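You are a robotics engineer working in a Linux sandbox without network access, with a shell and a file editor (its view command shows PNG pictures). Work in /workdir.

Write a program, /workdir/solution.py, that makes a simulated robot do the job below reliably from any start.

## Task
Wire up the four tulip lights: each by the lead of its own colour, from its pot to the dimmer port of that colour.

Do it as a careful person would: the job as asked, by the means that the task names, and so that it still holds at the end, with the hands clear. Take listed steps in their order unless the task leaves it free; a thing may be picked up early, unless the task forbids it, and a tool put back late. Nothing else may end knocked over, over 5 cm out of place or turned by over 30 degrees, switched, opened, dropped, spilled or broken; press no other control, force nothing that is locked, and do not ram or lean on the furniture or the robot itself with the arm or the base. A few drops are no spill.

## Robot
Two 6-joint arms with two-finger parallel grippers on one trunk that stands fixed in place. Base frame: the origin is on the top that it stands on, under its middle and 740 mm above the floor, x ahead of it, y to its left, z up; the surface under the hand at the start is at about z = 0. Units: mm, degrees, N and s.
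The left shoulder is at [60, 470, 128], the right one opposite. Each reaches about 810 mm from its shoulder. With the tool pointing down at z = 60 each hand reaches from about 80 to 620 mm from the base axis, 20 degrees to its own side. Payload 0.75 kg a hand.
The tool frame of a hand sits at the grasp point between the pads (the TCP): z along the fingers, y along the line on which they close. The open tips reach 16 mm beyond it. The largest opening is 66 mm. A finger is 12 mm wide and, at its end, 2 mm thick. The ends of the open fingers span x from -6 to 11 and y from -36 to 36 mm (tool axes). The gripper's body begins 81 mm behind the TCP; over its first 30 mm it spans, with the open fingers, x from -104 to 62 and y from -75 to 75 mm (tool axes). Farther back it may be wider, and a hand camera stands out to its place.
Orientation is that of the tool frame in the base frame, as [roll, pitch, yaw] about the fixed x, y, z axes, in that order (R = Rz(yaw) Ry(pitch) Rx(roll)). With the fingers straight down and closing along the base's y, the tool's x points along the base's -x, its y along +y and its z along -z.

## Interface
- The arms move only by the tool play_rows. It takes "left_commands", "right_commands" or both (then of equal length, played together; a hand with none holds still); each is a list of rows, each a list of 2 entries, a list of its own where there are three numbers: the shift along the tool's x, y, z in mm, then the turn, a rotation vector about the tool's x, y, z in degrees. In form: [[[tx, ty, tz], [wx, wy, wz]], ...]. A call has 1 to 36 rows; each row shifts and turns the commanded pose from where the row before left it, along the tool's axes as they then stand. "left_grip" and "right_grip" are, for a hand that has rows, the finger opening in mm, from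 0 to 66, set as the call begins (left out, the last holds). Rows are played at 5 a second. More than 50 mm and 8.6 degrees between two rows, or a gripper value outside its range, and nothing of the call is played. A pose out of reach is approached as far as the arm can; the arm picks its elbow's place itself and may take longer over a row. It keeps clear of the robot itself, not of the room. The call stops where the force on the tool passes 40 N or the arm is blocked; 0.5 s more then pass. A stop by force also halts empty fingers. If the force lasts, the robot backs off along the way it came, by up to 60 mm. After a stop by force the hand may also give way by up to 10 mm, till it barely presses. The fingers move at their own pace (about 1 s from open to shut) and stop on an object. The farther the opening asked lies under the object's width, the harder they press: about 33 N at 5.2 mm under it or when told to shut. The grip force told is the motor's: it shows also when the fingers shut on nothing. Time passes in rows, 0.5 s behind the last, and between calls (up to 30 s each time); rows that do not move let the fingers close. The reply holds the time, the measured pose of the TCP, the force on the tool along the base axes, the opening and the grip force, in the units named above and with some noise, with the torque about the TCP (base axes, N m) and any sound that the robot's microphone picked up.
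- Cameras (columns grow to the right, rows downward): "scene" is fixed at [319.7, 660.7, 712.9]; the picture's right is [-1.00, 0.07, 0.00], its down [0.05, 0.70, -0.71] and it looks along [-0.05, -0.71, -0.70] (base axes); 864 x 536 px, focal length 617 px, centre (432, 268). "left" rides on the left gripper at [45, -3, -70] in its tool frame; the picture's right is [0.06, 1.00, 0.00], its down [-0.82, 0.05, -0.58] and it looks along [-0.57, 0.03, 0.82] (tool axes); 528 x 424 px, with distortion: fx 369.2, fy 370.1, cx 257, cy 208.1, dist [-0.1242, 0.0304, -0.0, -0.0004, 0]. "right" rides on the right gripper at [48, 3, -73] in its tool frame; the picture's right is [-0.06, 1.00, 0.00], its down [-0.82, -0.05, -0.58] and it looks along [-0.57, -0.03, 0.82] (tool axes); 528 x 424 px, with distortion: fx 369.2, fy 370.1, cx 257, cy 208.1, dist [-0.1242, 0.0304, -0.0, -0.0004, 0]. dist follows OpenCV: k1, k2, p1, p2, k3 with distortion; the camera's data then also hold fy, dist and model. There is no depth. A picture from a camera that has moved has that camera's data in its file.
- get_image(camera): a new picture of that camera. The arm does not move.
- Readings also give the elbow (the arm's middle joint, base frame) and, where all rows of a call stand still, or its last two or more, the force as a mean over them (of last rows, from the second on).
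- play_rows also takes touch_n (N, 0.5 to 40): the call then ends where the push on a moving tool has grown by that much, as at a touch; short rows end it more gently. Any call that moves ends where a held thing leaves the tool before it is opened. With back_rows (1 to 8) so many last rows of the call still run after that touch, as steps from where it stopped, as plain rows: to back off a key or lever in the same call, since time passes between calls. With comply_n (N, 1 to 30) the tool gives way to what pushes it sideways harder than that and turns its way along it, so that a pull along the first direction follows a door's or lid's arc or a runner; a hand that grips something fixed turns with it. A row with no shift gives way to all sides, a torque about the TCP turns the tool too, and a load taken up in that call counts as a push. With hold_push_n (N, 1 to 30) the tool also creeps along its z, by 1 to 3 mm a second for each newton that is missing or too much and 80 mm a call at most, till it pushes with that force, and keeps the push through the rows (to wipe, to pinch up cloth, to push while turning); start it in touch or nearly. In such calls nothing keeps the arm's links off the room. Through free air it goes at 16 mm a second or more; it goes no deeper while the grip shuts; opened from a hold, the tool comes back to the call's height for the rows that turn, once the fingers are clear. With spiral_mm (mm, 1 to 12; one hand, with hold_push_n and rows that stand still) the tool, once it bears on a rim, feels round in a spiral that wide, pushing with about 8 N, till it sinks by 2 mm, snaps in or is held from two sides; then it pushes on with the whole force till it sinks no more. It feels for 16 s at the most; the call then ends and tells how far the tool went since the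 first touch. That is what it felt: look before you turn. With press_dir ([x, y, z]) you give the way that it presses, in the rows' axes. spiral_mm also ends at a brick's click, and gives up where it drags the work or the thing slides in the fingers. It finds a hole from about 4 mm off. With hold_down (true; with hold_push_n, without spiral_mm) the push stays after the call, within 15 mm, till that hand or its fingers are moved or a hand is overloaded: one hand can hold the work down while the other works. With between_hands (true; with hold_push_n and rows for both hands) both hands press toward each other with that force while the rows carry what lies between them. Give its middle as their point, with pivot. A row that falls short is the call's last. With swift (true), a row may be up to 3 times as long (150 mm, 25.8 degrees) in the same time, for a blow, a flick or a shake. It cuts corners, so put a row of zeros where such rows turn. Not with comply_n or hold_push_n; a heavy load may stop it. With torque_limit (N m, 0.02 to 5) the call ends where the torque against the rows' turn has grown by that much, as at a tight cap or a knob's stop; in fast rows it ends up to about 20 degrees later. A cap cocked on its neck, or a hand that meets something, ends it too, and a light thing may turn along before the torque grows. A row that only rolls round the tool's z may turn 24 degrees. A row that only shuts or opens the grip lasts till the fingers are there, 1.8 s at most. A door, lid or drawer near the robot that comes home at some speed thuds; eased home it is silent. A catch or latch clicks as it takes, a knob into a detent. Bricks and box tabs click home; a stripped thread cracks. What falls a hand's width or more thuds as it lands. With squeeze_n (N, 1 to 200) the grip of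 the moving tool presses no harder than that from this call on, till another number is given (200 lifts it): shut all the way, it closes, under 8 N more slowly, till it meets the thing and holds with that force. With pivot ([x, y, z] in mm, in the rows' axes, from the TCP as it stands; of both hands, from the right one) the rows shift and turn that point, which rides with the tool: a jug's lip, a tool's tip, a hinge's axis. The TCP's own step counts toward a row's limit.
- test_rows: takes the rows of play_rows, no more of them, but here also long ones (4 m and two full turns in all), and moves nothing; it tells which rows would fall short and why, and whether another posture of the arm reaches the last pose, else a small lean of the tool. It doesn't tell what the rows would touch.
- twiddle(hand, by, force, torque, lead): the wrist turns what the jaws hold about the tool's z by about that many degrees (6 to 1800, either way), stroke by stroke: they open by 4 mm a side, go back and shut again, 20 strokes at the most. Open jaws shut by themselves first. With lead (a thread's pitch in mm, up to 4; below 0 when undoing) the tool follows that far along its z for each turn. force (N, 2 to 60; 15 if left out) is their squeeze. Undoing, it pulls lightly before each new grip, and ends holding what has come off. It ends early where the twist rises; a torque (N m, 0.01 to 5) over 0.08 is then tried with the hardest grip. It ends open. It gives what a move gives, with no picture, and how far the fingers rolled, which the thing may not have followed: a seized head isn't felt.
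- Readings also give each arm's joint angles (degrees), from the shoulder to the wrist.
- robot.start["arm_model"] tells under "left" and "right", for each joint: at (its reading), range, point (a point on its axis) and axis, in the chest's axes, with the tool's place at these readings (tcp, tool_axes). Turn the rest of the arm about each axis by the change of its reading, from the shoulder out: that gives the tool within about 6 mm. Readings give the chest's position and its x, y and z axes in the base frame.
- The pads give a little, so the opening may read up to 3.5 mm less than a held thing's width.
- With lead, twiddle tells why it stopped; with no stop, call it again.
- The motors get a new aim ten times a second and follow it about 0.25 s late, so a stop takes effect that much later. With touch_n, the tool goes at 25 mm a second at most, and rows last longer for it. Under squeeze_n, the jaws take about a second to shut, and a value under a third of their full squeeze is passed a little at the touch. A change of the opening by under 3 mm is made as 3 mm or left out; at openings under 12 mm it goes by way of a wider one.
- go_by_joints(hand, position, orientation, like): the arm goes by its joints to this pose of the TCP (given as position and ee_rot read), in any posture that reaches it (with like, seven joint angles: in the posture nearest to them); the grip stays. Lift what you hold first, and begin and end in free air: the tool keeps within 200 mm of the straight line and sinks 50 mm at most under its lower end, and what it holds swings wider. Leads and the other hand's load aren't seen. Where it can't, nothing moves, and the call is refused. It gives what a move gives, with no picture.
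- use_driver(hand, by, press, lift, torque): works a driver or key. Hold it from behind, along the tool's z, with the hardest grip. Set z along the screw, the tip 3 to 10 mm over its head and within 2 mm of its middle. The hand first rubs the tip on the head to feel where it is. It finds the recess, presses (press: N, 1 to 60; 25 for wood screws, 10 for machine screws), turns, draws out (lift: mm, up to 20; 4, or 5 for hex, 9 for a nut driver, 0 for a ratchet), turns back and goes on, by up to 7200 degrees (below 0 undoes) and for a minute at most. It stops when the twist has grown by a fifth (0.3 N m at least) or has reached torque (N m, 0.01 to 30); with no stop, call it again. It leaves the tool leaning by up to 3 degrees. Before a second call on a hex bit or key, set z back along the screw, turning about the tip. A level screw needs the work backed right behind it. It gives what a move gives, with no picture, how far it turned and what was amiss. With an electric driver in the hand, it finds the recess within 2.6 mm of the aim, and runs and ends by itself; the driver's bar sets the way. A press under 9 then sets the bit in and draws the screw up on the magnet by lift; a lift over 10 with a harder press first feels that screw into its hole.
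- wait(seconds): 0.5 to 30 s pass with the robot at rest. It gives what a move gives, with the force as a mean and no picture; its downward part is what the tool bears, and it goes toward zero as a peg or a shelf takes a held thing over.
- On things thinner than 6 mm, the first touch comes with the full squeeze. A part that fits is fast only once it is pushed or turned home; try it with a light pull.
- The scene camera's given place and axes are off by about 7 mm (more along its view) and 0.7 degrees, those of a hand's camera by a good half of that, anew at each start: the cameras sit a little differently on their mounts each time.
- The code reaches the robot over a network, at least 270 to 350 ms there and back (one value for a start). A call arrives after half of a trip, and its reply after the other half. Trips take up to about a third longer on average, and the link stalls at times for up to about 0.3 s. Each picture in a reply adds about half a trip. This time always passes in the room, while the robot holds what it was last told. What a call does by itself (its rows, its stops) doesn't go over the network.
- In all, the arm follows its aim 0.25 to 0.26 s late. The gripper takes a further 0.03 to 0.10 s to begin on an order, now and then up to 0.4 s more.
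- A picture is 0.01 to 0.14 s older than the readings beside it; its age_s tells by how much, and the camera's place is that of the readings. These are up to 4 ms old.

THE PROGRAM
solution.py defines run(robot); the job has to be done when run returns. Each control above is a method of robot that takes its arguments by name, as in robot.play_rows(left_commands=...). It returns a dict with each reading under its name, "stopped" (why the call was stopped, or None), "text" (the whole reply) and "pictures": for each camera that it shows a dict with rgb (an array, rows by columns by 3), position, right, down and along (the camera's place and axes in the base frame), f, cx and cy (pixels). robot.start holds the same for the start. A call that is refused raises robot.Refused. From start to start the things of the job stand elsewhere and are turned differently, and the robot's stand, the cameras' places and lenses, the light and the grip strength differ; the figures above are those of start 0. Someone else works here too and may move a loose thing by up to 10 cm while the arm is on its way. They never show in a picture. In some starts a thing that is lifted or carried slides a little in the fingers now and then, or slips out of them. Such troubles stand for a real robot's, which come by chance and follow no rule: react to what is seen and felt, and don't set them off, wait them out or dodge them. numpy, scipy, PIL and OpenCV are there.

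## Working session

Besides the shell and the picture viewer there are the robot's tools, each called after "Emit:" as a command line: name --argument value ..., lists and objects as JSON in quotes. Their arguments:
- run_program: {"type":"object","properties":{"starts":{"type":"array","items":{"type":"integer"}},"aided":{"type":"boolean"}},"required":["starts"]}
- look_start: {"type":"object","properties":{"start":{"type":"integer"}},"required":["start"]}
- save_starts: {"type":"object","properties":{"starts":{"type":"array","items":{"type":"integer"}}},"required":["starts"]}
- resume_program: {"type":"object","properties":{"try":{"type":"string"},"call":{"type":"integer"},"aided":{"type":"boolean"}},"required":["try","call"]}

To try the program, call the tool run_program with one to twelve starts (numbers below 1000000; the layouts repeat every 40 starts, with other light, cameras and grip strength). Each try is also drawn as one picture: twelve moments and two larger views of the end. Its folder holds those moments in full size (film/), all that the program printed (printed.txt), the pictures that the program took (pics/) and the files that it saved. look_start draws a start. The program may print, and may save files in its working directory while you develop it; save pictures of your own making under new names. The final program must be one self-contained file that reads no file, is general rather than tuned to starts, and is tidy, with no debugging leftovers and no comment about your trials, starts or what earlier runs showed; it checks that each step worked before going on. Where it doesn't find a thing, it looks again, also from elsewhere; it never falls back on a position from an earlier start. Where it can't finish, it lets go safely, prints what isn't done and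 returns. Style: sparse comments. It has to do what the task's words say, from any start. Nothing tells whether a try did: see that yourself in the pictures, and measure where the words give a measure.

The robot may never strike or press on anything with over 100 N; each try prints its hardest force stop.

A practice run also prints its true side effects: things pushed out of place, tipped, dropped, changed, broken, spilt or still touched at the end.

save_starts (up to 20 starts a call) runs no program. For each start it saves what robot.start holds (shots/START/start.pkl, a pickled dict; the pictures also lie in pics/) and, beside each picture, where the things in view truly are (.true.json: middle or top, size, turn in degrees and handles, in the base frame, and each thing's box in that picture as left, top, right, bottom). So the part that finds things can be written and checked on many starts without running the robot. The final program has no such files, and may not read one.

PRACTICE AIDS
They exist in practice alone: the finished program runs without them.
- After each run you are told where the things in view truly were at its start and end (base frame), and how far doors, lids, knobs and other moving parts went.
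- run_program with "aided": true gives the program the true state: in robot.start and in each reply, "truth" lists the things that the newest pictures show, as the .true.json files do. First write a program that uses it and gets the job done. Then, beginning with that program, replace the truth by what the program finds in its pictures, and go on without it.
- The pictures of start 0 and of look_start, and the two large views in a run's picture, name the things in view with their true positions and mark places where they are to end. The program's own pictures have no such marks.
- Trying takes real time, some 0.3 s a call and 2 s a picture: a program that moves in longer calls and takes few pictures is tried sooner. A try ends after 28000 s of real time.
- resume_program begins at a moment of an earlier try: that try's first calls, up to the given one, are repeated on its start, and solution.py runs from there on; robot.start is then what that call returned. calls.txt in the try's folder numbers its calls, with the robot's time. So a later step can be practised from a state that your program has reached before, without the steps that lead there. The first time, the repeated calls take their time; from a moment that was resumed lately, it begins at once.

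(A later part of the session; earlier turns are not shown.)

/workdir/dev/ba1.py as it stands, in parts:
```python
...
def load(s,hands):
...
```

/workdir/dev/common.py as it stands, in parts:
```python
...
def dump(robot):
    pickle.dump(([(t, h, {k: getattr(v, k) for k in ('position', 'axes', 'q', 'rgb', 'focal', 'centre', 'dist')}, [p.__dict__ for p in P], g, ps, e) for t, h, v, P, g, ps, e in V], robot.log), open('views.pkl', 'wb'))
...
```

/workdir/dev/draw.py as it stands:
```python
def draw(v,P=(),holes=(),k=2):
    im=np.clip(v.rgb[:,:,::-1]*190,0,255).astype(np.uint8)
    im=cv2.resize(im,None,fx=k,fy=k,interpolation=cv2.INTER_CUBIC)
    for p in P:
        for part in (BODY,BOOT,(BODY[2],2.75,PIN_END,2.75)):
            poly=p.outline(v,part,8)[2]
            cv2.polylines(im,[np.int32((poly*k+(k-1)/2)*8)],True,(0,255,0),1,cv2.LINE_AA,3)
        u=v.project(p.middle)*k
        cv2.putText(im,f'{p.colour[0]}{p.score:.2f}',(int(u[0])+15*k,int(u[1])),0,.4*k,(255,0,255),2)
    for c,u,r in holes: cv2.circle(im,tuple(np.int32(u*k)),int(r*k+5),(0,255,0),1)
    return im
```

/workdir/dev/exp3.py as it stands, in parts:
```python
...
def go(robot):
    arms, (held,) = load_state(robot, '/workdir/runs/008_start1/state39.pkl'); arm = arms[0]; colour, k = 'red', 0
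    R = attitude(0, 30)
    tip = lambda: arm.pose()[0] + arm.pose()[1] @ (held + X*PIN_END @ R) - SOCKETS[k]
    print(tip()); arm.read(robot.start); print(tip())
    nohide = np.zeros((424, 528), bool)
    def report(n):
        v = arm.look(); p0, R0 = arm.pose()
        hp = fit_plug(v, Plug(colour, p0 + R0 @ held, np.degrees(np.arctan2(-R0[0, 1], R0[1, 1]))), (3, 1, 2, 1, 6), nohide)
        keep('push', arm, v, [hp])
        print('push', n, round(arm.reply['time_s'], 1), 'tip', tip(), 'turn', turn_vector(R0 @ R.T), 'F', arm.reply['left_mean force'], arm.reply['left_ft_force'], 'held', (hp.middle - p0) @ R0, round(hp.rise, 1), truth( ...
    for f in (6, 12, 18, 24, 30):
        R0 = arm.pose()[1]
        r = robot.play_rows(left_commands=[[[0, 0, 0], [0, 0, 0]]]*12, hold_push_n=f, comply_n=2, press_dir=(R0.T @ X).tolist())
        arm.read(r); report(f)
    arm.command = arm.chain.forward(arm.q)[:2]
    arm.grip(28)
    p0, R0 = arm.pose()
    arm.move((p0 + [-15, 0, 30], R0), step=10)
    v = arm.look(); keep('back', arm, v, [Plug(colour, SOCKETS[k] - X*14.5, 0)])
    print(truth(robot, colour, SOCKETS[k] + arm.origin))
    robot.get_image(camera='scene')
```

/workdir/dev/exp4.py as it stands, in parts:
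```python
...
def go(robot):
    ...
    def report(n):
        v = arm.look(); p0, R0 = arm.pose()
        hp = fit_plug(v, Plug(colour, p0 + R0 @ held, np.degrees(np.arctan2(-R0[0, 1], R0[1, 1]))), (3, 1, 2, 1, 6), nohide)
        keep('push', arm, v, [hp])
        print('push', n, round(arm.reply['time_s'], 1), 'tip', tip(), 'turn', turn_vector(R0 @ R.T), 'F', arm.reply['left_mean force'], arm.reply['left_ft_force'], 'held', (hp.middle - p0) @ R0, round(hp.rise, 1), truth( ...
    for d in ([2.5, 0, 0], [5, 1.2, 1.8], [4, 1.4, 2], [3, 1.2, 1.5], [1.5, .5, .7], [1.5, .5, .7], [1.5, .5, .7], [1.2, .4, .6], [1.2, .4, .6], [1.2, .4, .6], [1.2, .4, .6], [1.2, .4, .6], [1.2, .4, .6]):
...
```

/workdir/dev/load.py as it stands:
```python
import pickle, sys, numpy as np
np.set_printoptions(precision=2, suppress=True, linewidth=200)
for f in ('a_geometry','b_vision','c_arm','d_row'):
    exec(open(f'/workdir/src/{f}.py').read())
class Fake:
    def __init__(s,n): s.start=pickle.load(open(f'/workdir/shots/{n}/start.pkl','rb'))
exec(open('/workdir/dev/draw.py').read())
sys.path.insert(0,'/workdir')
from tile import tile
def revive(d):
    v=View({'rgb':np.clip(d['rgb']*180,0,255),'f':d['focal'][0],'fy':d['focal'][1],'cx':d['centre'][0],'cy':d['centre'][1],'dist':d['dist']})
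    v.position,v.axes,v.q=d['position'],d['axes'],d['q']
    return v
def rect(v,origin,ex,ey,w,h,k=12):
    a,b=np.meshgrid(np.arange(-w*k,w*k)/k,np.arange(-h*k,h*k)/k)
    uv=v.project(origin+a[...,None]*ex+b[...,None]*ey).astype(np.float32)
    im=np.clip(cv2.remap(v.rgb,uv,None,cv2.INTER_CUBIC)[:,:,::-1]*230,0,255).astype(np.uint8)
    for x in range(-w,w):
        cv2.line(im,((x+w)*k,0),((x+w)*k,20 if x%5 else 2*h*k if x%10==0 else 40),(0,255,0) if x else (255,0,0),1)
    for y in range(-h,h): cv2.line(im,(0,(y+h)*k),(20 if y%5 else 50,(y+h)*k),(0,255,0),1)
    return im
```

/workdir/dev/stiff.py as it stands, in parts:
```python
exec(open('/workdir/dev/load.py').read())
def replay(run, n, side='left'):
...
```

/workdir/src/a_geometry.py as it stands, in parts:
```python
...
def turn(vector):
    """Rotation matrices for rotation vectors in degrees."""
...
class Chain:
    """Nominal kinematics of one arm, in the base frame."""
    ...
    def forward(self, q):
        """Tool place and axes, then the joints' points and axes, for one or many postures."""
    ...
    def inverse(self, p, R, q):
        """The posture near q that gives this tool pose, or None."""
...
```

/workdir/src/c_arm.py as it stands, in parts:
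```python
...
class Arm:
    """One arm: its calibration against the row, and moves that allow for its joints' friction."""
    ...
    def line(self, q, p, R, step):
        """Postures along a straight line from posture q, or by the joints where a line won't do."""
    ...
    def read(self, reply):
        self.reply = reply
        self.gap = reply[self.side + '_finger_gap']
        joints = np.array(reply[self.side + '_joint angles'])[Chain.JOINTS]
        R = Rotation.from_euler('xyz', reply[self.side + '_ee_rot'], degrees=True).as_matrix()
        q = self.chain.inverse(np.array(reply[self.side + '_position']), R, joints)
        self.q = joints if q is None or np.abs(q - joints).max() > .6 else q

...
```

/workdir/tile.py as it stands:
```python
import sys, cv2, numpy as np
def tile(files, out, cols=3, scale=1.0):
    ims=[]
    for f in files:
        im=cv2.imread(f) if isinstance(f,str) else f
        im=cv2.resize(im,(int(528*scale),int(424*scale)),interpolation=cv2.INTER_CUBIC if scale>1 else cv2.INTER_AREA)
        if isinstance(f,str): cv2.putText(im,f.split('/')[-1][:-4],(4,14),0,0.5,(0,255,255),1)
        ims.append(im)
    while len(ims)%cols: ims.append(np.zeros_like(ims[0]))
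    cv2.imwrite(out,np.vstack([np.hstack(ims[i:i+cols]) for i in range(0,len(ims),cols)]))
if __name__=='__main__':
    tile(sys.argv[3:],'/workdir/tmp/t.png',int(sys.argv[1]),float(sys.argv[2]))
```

```bash
cd /workdir; cat > tmp/a.py <<'E'
exec(open('/workdir/dev/load.py').read())
def replay(logs, n, side='left'):
    a=Arm(Fake(n),side); p,R=a.command; out=[]
    for i,(name,k,r) in enumerate(logs):
        if name!='play_rows' or side+'_commands' not in k: continue
        for t,w in k[side+'_commands']:
            p=p+R@np.array(t); R=R@turn(w)
        a.read(r)
        raw=np.array(r[side+'_joint angles'])[Chain.JOINTS]
        qc=a.chain.inverse(p,R,a.q)
        tcp,Rt,pts,ax=a.chain.forward(a.q)
        F=np.array(r.get(side+'_mean force',r[side+'_ft_force'])); T=np.array(r[side+'_torque'])
        tw=(np.cross(ax,pts[4]-pts)@F/1000)[:3]
        out.append((i+1,raw,a.q.copy(),qc,tw,F,np.cross(ax,tcp+Rt[:,2]*15-pts)/1000))
    return out
L8=pickle.load(open('runs/008_start1/views.pkl','rb'))[1]
for name,log,first in (('008',L8,26),('011',L8[:39]+pickle.load(open('runs/011_start1/views.pkl','rb'))[1],39)):
    print(name)
    for i,raw,q,qc,tw,F,J in replay(log,1):
        if i>=first: print(i,raw,'est-raw',q-raw,'cmd-q',qc-q,'tw',tw,F)
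print(J)
E
python3 tmp/a.py
```

```text
008
26 [ 46.8  -6.6 136.8 -36.9  34.9  75.4] est-raw [-0.    0.01  0.09 -0.05 -0.04 -0.02] cmd-q [ 0.27  1.06 -0.99 -0.41  0.79  0.37] tw [-0.35 -1.    2.15] [-6.1  8.5 -0.6]
27 [ 44.1  -2.1 134.3 -39.6  32.1  75.9] est-raw [-0.05 -0.05  0.01  0.08 -0.04 -0.08] cmd-q [-0.15  0.93 -0.86 -0.08  0.24 -0.07] tw [ 0.39 -1.62  1.95] [-9.3  7.   1.7]
29 [ 41.8  -0.8 132.5 -38.5  31.9  73.2] est-raw [ 0.   -0.02 -0.05  0.03  0.03 -0.05] cmd-q [-0.05  0.98 -0.73 -0.27  0.18  0.11] tw [ 0.42 -1.43  2.27] [-10.1   7.    0.7]
31 [ 40.9   0.6 130.9 -37.8  31.8  71.8] est-raw [ 0.03  0.04 -0.03 -0.06  0.06  0.03] cmd-q [-0.29  0.65 -0.4  -0.2  -0.17 -0.18] tw [ 0.34 -1.41  1.99] [-9.2  6.4  1. ]
32 [ 43.   -1.5 134.  -38.6  32.4  74.5] est-raw [ 0.03 -0.07 -0.02  0.12  0.02 -0.1 ] cmd-q [ 0.28 -0.78  0.21 -0.55  0.61  0.27] tw [-0.51  2.72 -1.59] [11.1 -7.8 -5.1]
33 [ 40.4   0.3 131.1 -37.2  31.6  70.9] est-raw [-0.01 -0.05  0.01  0.16 -0.03 -0.02] cmd-q [ 0.01  0.71 -0.31 -0.95 -0.23  0.47] tw [ 0.44 -1.21  2.12] [-9.4  6.   0.3]
34 [ 43.   -1.6 133.3 -39.   32.7  74.9] est-raw [-0.03 -0.01  0.05  0.14 -0.   -0.18] cmd-q [ 0.35 -0.91  0.62 -0.64  0.15  0.29] tw [-0.36  2.75 -1.43] [10.4 -7.9 -5.2]
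35 [ 40.8   0.2 131.3 -38.4  31.6  72.1] est-raw [-0.02  0.01  0.04  0.05 -0.03  0.02] cmd-q [-0.08  0.81 -0.45 -0.39 -0.3  -0.12] tw [ 0.47 -1.56  1.9 ] [-9.6  6.1  1.5]
36 [ 42.9  -1.7 133.7 -39.   32.4  74.4] est-raw [-0.02 -0.06  0.08  0.11 -0.02 -0.18] cmd-q [ 0.51 -0.88  0.61 -0.7   0.02  0.81] tw [-0.06  2.27 -1.91] [ 9.9 -8.9 -3.4]
37 [ 40.7   0.5 131.1 -37.7  31.5  71.2] est-raw [-0.1  -0.09  0.1  -0.01 -0.09 -0.02] cmd-q [ 0.01  0.71 -0.45 -0.46 -0.2   0.24] tw [ 0.33 -1.44  2.15] [-9.7  6.8  0.9]
38 [ 43.1  -1.6 133.8 -38.8  32.2  74.7] est-raw [ 0.05 -0.03  0.03 -0.05 -0.01  0.14] cmd-q [ 0.4  -0.98  0.54 -0.8   0.07  0.71] tw [-0.43  2.44 -1.43] [ 9.9 -7.1 -4.5]
39 [ 40.5   0.4 131.1 -37.3  31.4  71.3] est-raw [ 0.03 -0.07  0.03  0.    0.02 -0.05] cmd-q [ 0.16  0.7  -0.38 -0.95 -0.12  0.52] tw [ 0.43 -1.65  1.97] [-9.9  6.5  1.6]
40 [ 40.3   0.6 130.7 -37.4  31.4  71.1] est-raw [-0.07 -0.02  0.02 -0.07  0.05 -0.02] cmd-q [ 0.14  0.75 -0.36 -0.6  -0.22  0.22] tw [ 0.56 -2.45  1.57] [-10.86   6.62   4.07]
42 [ 40.2   0.7 130.6 -37.5  31.4  71. ] est-raw [-0.05 -0.04  0.04  0.12 -0.09 -0.07] cmd-q [-0.09  0.97 -0.68 -0.49 -0.16 -0.11] tw [ 1.06 -3.52  1.97] [-15.4    8.17   6.21]
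44 [ 40.    0.9 130.4 -37.3  31.4  71. ] est-raw [ 0.02 -0.06  0.04 -0.05 -0.09  0.05] cmd-q [-0.28  1.1  -0.88 -0.33 -0.23 -0.69] tw [ 1.11 -4.34  3.17] [-20.6   12.29   6.7 ]
46 [ 39.8   1.1 130.1 -36.6  31.4  70. ] est-raw [-0.01 -0.01 -0.02 -0.03 -0.01  0.03] cmd-q [-0.36  1.15 -0.93 -0.85 -0.38 -0.14] tw [ 1.85 -4.75  3.5 ] [-24.07  11.79   7.27]
48 [ 39.7   1.3 129.9 -36.3  31.4  69.8] est-raw [-0.   -0.05  0.07 -0.02  0.03 -0.01] cmd-q [-0.57  1.31 -1.22 -0.96 -0.47 -0.37] tw [ 2.35 -5.67  3.93] [-28.35  13.05   9.01]
50 [ 39.6   1.5 129.7 -35.8  31.5  69.3] est-raw [-0.   -0.05  0.08 -0.17 -0.01  0.19] cmd-q [-0.77  1.41 -1.44 -1.11 -0.59 -0.54] tw [ 2.9  -6.23  4.73] [-33.    14.44   9.36]
52 [ 39.5   1.5 129.6 -35.1  31.8  68.7] est-raw [ 0.02 -0.01  0.02 -0.08 -0.01  0.01] cmd-q [-0.69  1.38 -1.27 -1.9  -0.89  0.24] tw [-0.09  0.36  1.16] [-2.27  2.27 -2.34]
53 [ 41.5  -4.3 129.3 -31.4  37.7  65.4] est-raw [ 0.   -0.01  0.07  0.03 -0.07 -0.13] cmd-q [ 0.38 -1.05 -0.27 -0.32  0.03  0.08] tw [-0.33  2.93  2.38] [  1.2   0.5 -10.1]
011
39 [ 40.5   0.4 131.1 -37.3  31.4  71.3] est-raw [ 0.03 -0.07  0.03  0.    0.02 -0.05] cmd-q [ 0.16  0.7  -0.38 -0.95 -0.12  0.52] tw [ 0.43 -1.65  1.97] [-9.9  6.5  1.6]
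40 [ 40.3   0.6 130.7 -37.5  31.4  71.1] est-raw [-0.08 -0.1   0.11  0.08 -0.07 -0.06] cmd-q [ 0.16  0.83 -0.46 -0.64 -0.1   0.26] tw [ 0.57 -2.53  1.5 ] [-10.88   6.6    4.37]
42 [ 40.    0.7 130.4 -36.7  31.4  69.9] est-raw [-0.03 -0.04  0.05 -0.04  0.    0.  ] cmd-q [-0.4   0.9  -0.85 -0.53 -0.13 -0.16] tw [ 1.49 -2.91  2.98] [-17.84   8.23   3.36]
44 [ 39.6   0.9 130.  -35.8  31.4  68.8] est-raw [ 0.03  0.01  0.03 -0.09  0.05  0.13] cmd-q [-0.77  0.73 -1.04 -0.63 -0.07 -0.6 ] tw [ 2.28 -3.73  3.88] [-23.93   9.63   4.18]
46 [ 39.3   1.  129.7 -34.7  31.6  67.5] est-raw [ 0.04  0.01 -0.02 -0.07 -0.02 -0.03] cmd-q [-1.02  0.68 -1.13 -1.17 -0.13 -0.23] tw [ 3.04 -3.74  4.84] [-28.32   9.75   2.86]
48 [ 39.3   1.1 129.5 -34.3  31.7  67. ] est-raw [-0.06 -0.03  0.03  0.01 -0.   -0.06] cmd-q [-1.17  0.67 -1.21 -1.38 -0.21 -0.22] tw [ 3.28 -3.46  4.56] [-27.46   7.95   2.51]
50 [ 39.1   1.2 129.3 -33.9  31.8  66.2] est-raw [-0.05 -0.   -0.01 -0.1  -0.    0.03] cmd-q [-1.24  0.58 -1.21 -1.4  -0.27 -0.01] tw [ 3.58 -3.31  5.23] [-29.68   8.39   1.25]
52 [ 38.9   1.3 129.1 -33.5  31.8  65.5] est-raw [-0.08 -0.05  0.04  0.1  -0.02 -0.19] cmd-q [-1.26  0.58 -1.3  -1.72 -0.21  0.39] tw [ 3.83 -2.71  4.9 ] [-27.98   5.83   0.19]
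54 [ 38.8   1.5 128.9 -33.4  31.8  65.2] est-raw [-0.06 -0.05 -0.02 -0.    0.08  0.03] cmd-q [-1.38  0.42 -1.24 -1.5  -0.27  0.06] tw [ 3.78 -2.52  5.13] [-28.1    6.16  -0.55]
56 [ 38.7   1.5 128.7 -33.2  31.8  65. ] est-raw [-0.02  0.06  0.09 -0.19  0.05  0.17] cmd-q [-1.52  0.34 -1.34 -1.28 -0.19 -0.3 ] tw [ 4.05 -2.24  4.26] [-25.58   2.96  -0.11]
58 [ 38.5   1.6 128.6 -32.8  31.9  64.2] est-raw [-0.02 -0.02  0.06  0.04 -0.08 -0.03] cmd-q [-1.52  0.35 -1.4  -1.69 -0.12  0.3 ] tw [ 4.34 -2.03  4.61] [-26.74   2.57  -1.08]
60 [ 38.4   1.6 128.5 -32.5  31.9  64.2] est-raw [ 0.04  0.02  0.07 -0.02 -0.03  0.07] cmd-q [-1.68  0.36 -1.51 -1.7  -0.13 -0.21] tw [ 4.75 -3.21  5.17] [-31.77   4.82   0.98]
62 [ 38.4   1.6 128.4 -32.   32.   63.7] est-raw [-0.04  0.01  0.    0.    0.07 -0.  ] cmd-q [-1.78  0.4  -1.54 -2.   -0.28 -0.05] tw [ 4.58 -2.01  6.21] [-31.74   5.5   -3.25]
64 [ 38.3   1.7 128.3 -31.6  32.1  63.1] est-raw [-0.03 -0.05 -0.01  0.07  0.05  0.02] cmd-q [-1.9   0.4  -1.63 -2.24 -0.31  0.12] tw [ 5.5  -3.08  6.29] [-36.23   5.11  -0.86]
66 [ 38.3   1.7 128.2 -31.5  32.2  63.4] est-raw [-0.04 -0.06  0.1  -0.02 -0.08  0.06] cmd-q [ 0.18  0.72 -0.35 -1.04 -0.16  0.3 ] tw [ 0.16 -2.02  1.29] [-8.5  6.   3.1]
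[[-0.19 -0.33 -0.  ]
 [-0.07  0.05 -0.38]
 [-0.3   0.24 -0.31]
 [-0.09 -0.05 -0.05]
 [-0.09  0.19 -0.05]
 [ 0.    0.    0.  ]]
```

```bash
cd /workdir; cat > tmp/a.py <<'E'
import pickle,json,glob,numpy as np,cv2
rows=pickle.load(open('tmp/rows.pkl','rb'))
lay={}
ims=[]
col={'red':(0,0,255),'white':(130,130,130),'yellow':(0,200,220),'blue':(255,0,0)}
for n in range(40):
    T={}
    for f in glob.glob(f'shots/{n}/pics/*.true.json'):
        for t in json.load(open(f))['things']: T[(t['name'],tuple(t['centre']))]=t
    ox,oy=rows[n][:2]
    im=np.full((200,390,3),255,np.uint8); P=lambda x,y:(int(195-(y-oy)*.5),int(25-(x-ox)*.5))
    for y in (250,155,-155,-250): cv2.rectangle(im,P(ox,oy+y-34),P(ox+40,oy+y+34),(80,120,200),-1)
    cv2.rectangle(im,P(ox,oy-94),P(ox+40,oy+94),(60,60,60),-1)
    for y in (250,155,63,21,-21,-63,-155,-250): cv2.line(im,P(ox,oy+y),P(ox-12,oy+y),(0,160,0),2)
    lay[n]=[]
    for t in T.values():
        c=t['name'].split()[0]
        if 'plug' in t['name']:
            h=np.radians(t['yaw']+90); d=np.array([np.cos(h),np.sin(h)])*24; m=np.array(t['centre'][:2])
            cv2.line(im,P(*(m-d)),P(*(m+d)),col[c],5); lay[n].append((c,m[0],m[1],t['yaw']+90))
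        else: cv2.polylines(im,[np.int32([P(*p[:2]) for p in t['corners']])],True,col[c],1)
    cv2.putText(im,f'{n} ({ox:.0f},{oy:.0f})',(3,190),0,.5,(0,0,0)); im[-1]=0; im[:,-1]=0
    ims.append(im)
pickle.dump(lay,open('tmp/lay.pkl','wb'))
cv2.imwrite('tmp/t.png',np.vstack([np.hstack(ims[i:i+5]) for i in range(0,40,5)]))
E
python3 tmp/a.py
```

```text
(no output)
```

View /workdir/tmp/t.png

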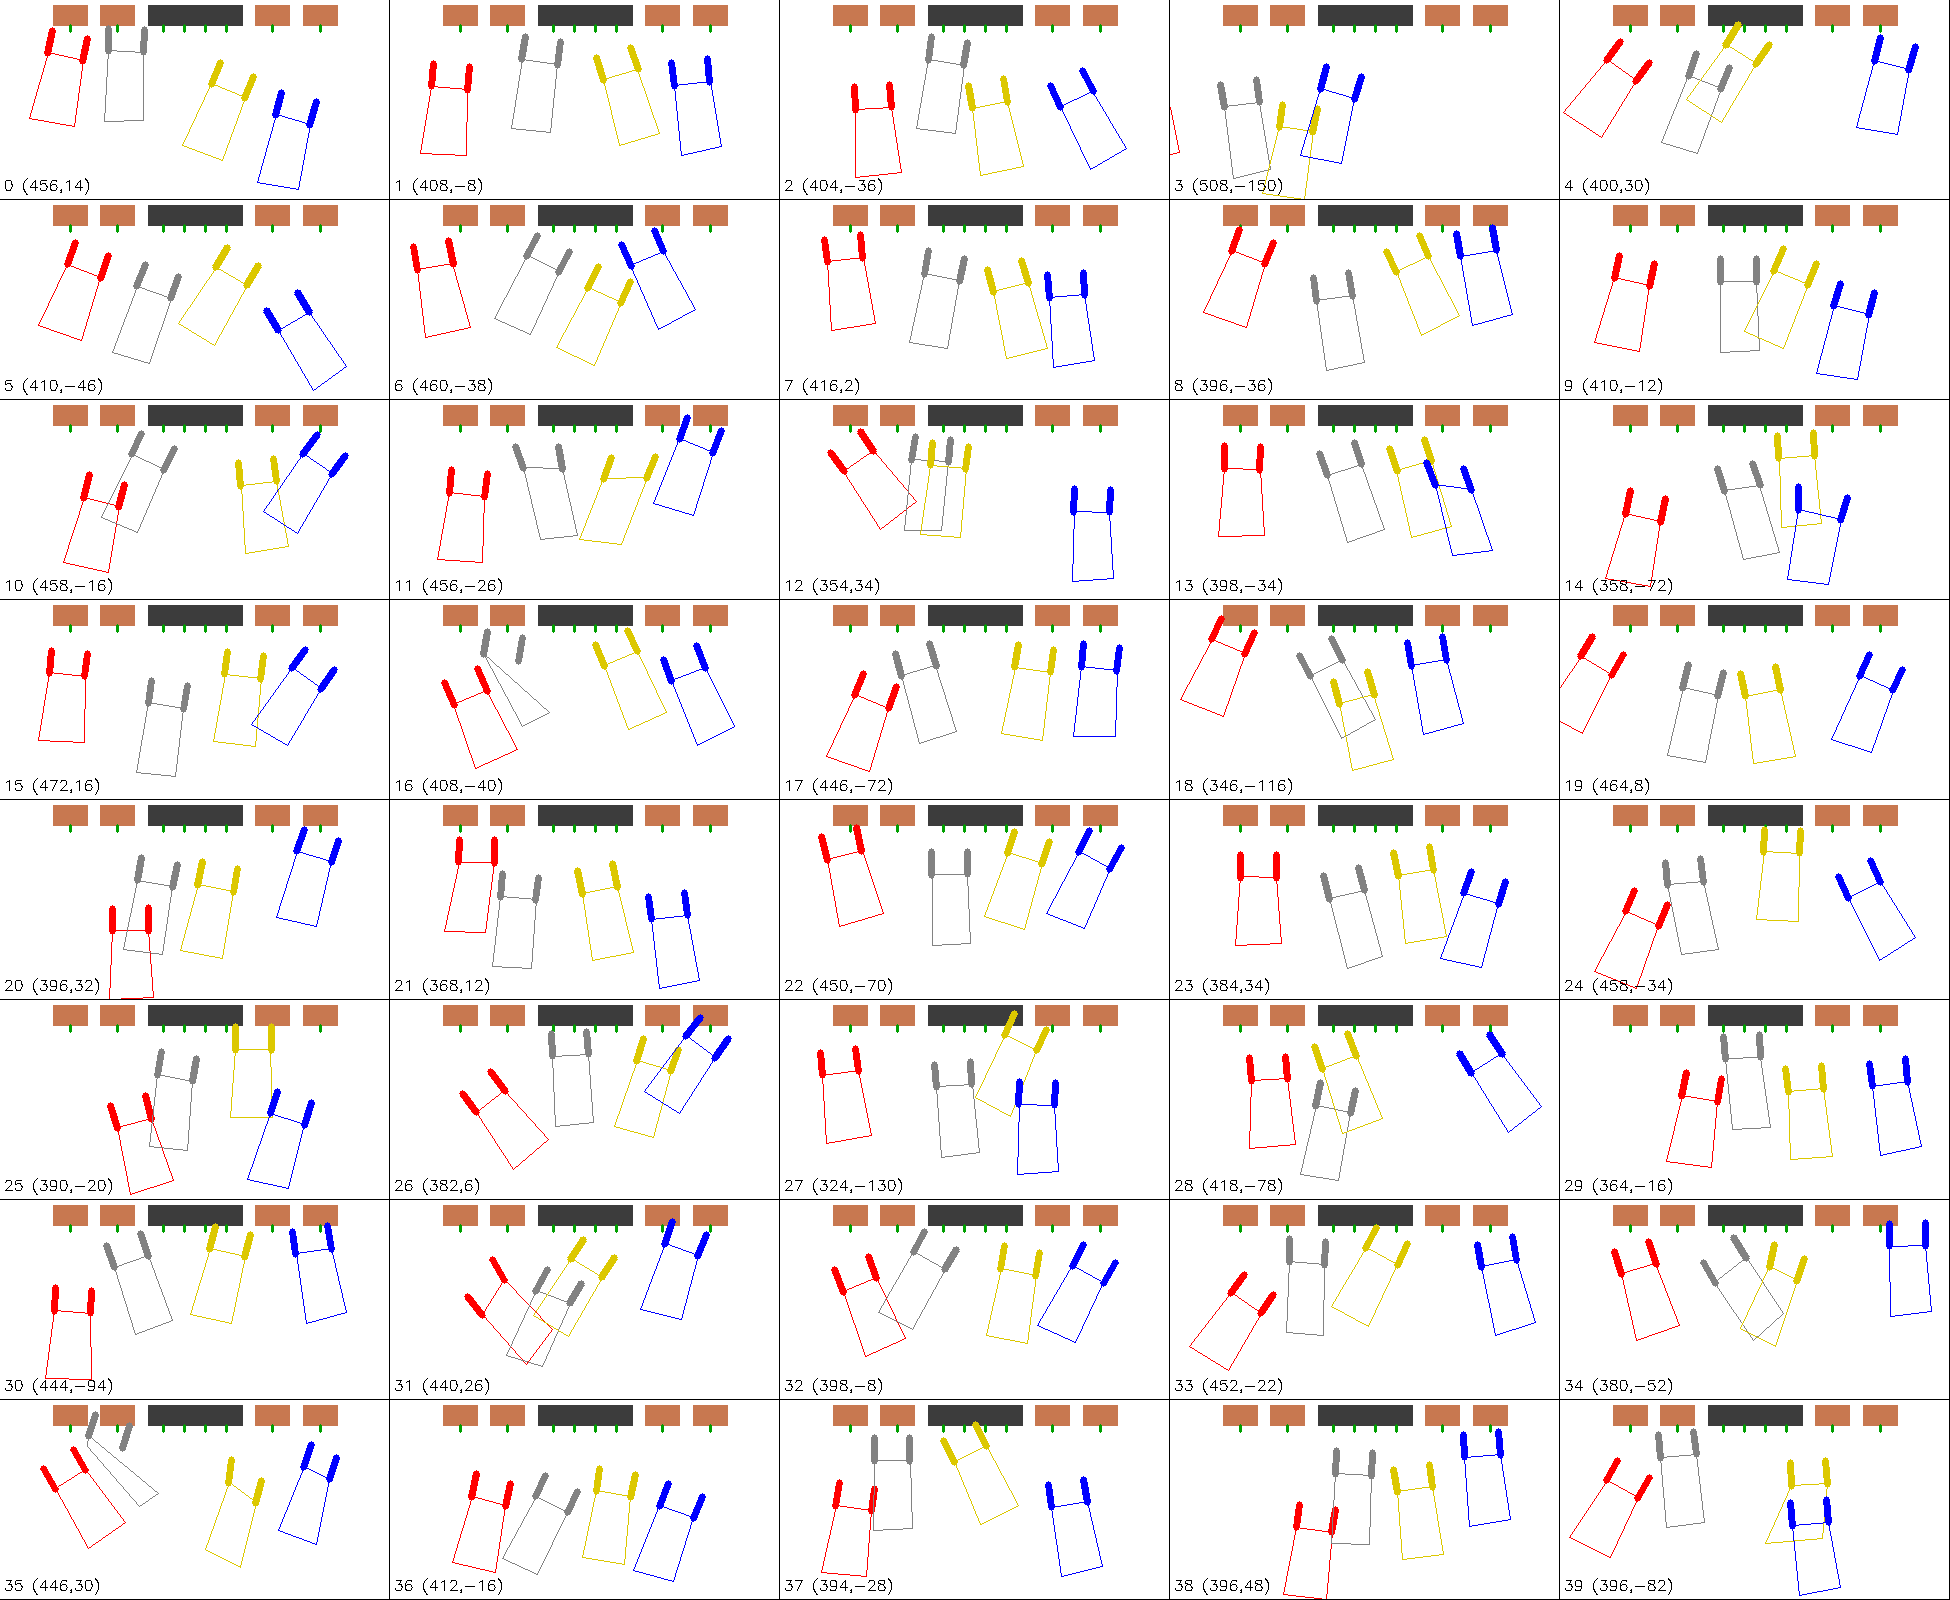

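```bash
cd /workdir; cat > tmp/a.py <<'E'
import json,numpy as np,cv2
o=[]
for n in (12,13,37,38,26,31,39,18,4,27,20,14):
    T=json.load(open(f'shots/{n}/pics/000_scene.true.json'))['things']
    b=np.array([t['box'] for t in T]); im=cv2.imread(f'shots/{n}/pics/000_scene.png')
    x0,y0,x1,y1=b[:,0].min()-20,b[:,1].min()-20,b[:,2].max()+20,b[:,3].max()+20
    w=max(x1-x0,(y1-y0)*1.25); cx,cy=(x0+x1)/2,(y0+y1)/2; k=490/w
    c=cv2.warpAffine(im,np.array([[k,0,245-k*cx],[0,k,196-k*cy]]),(490,392),flags=cv2.INTER_CUBIC); cv2.putText(c,str(n),(4,20),0,.7,(255,0,255),2); o.append(c)
cv2.imwrite('tmp/t.png',np.vstack([np.hstack(o[i:i+4]) for i in (0,4,8)]))
E
python3 tmp/a.py
```

```text
Traceback (most recent call last):
  File "/workdir/tmp/a.py", line 5, in <module>
    b=np.array([t['box'] for t in T]); im=cv2.imread(f'shots/{n}/pics/000_scene.png')
                ~^^^^^^^
KeyError: 'box'
```

View /workdir/tmp/t.png

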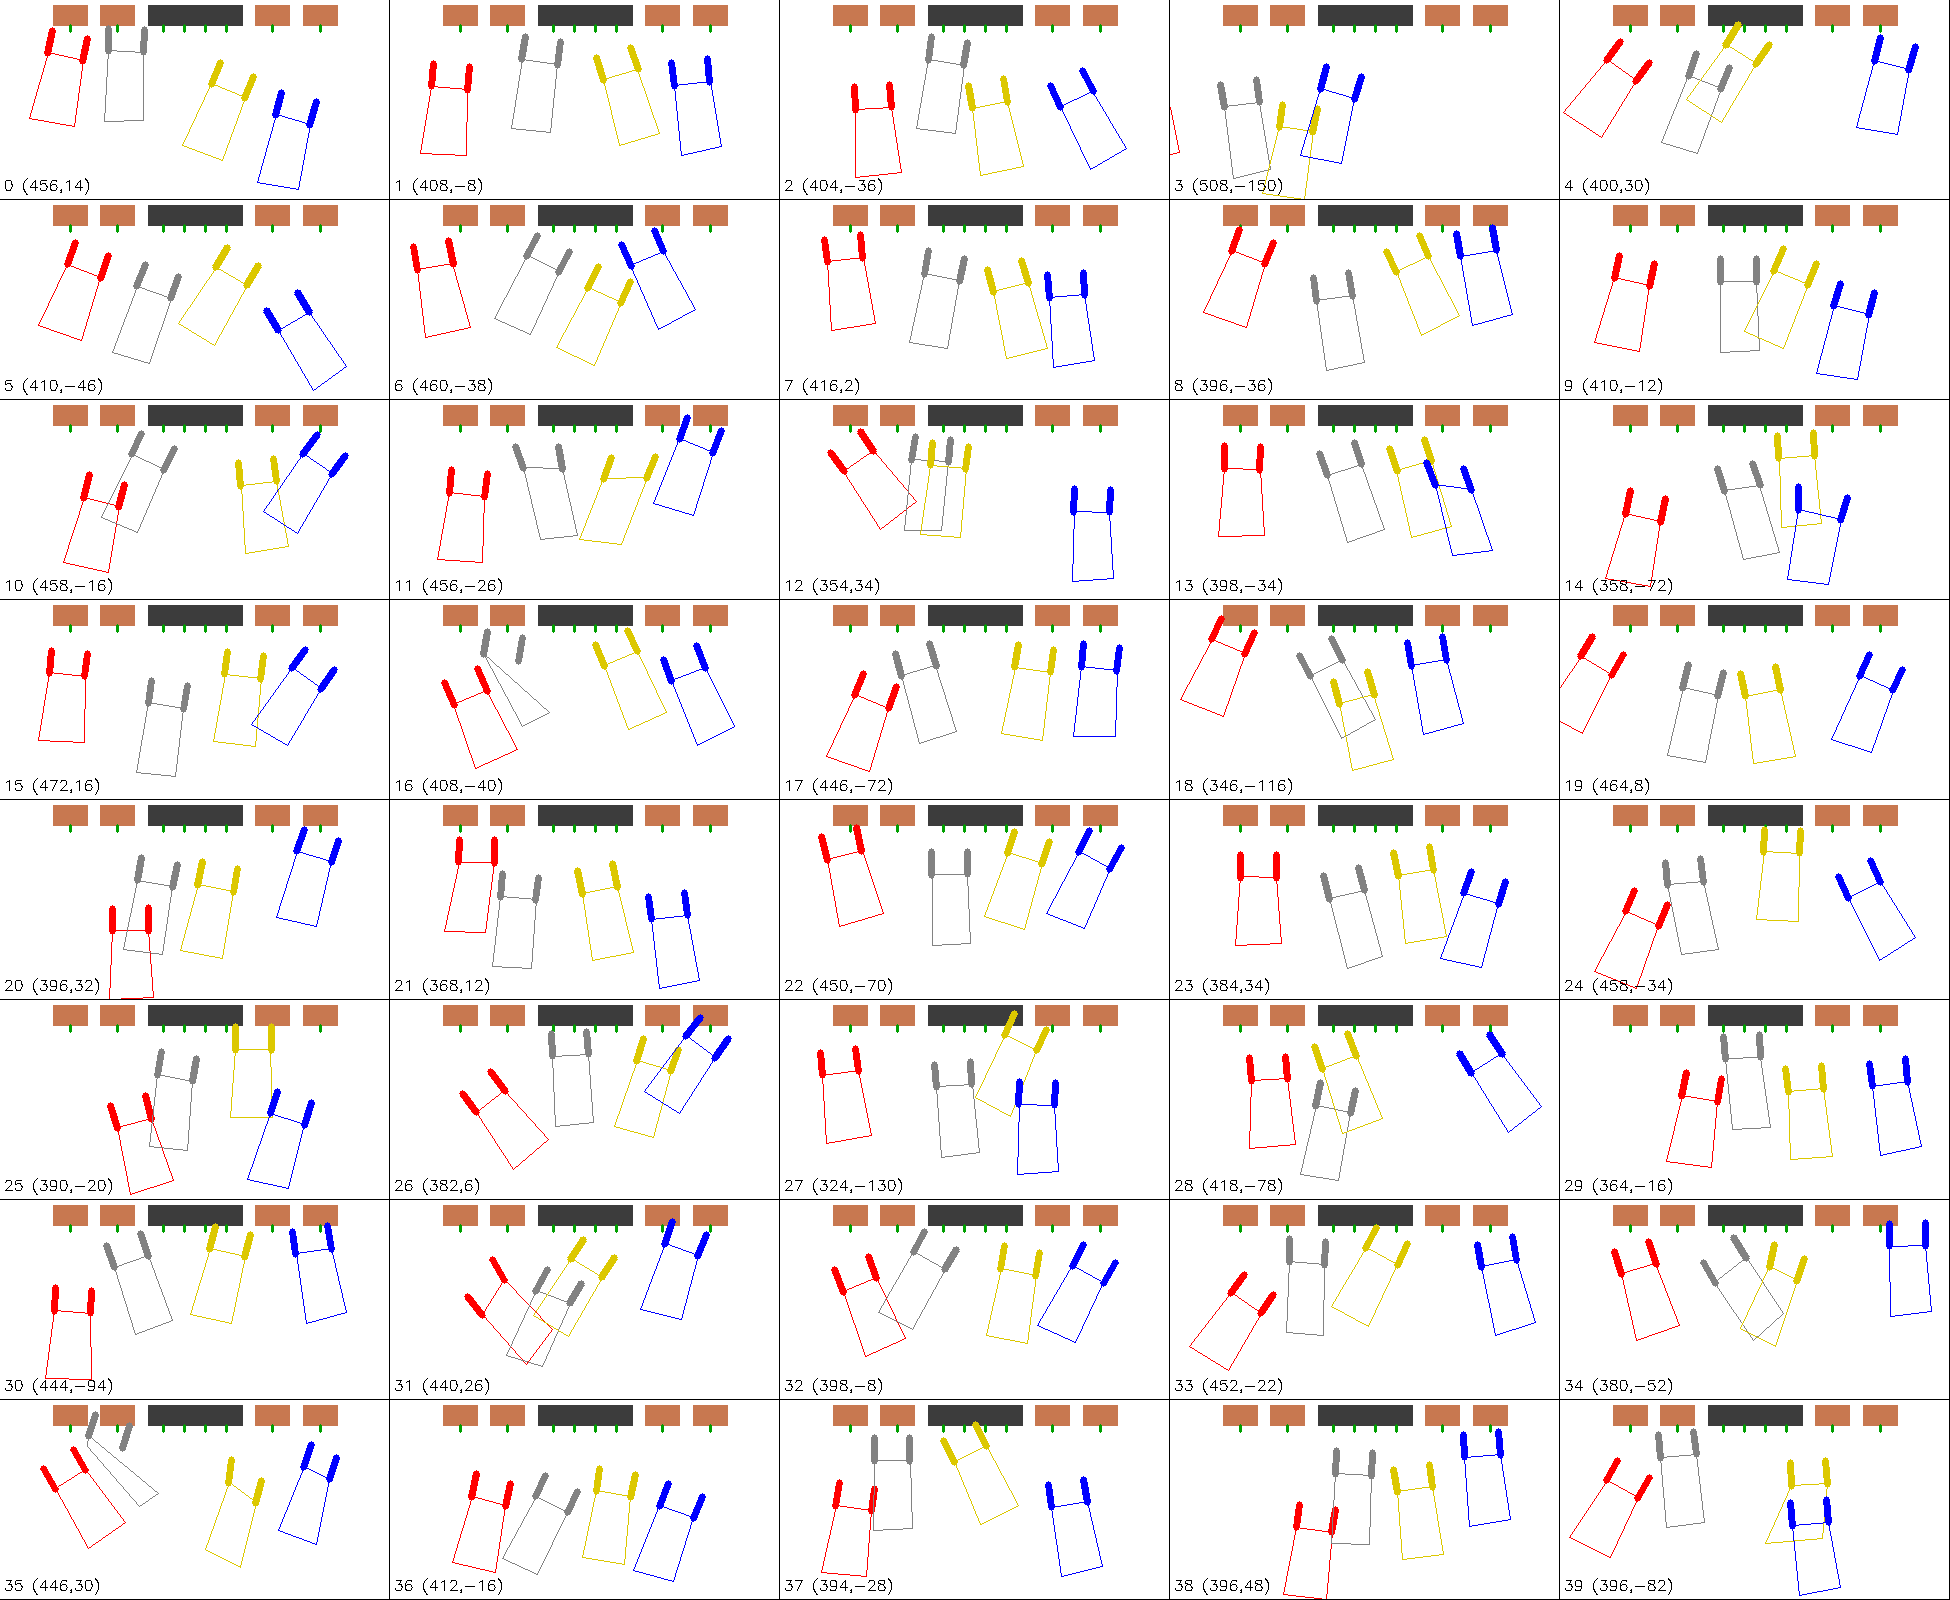

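```bash
cd /workdir; sed -i "s/for t in T\]); im/for t in T if 'box' in t] or [[200,100,600,400]]); im/" tmp/a.py; python3 tmp/a.py; python3 - <<'E'
import json,glob
for n in (12,13,37,38,26,31,39):
    T={}
    for f in glob.glob(f'/workdir/shots/{n}/pics/*.true.json'):
        for t in json.load(open(f))['things']: T[(t['name'],tuple(t['centre']))]=t
    print(n,[(t['name'][0],t['centre'][2],t['tilt']) for t in T.values() if 'plug' in t['name']])
E
```

```text
12 [('r', 7.0, 90), ('r', 7.0, 90), ('w', 7.0, 89), ('w', 7.0, 90), ('y', 7.0, 90), ('y', 7.0, 90), ('b', 7.0, 90), ('b', 7.0, 90)]
13 [('r', 7.0, 90), ('r', 7.0, 90), ('w', 7.0, 90), ('w', 7.0, 90), ('y', 7.0, 90), ('y', 7.0, 90), ('b', 7.0, 90), ('b', 7.0, 90)]
37 [('r', 7.0, 90), ('r', 7.0, 89), ('w', 7.0, 90), ('w', 7.0, 90), ('y', 7.0, 90), ('y', 7.0, 90), ('b', 7.0, 90), ('b', 7.0, 90)]
38 [('r', 7.0, 90), ('r', 7.0, 89), ('w', 7.0, 90), ('w', 7.0, 90), ('y', 7.0, 90), ('y', 7.0, 90), ('b', 7.0, 90), ('b', 7.0, 90)]
26 [('r', 7.0, 90), ('r', 7.0, 90), ('w', 7.0, 90), ('w', 7.0, 90), ('y', 7.0, 90), ('y', 7.0, 90), ('b', 7.0, 90), ('b', 7.0, 90)]
31 [('r', 7.0, 90), ('r', 7.0, 90), ('w', 7.0, 90), ('w', 7.0, 90), ('y', 7.0, 90), ('y', 7.0, 90), ('b', 7.0, 90), ('b', 7.0, 90)]
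39 [('r', 7.0, 90), ('r', 7.0, 90), ('w', 7.0, 90), ('w', 7.0, 90), ('y', 7.0, 90), ('y', 7.0, 90), ('b', 7.0, 89), ('b', 7.0, 90)]
```

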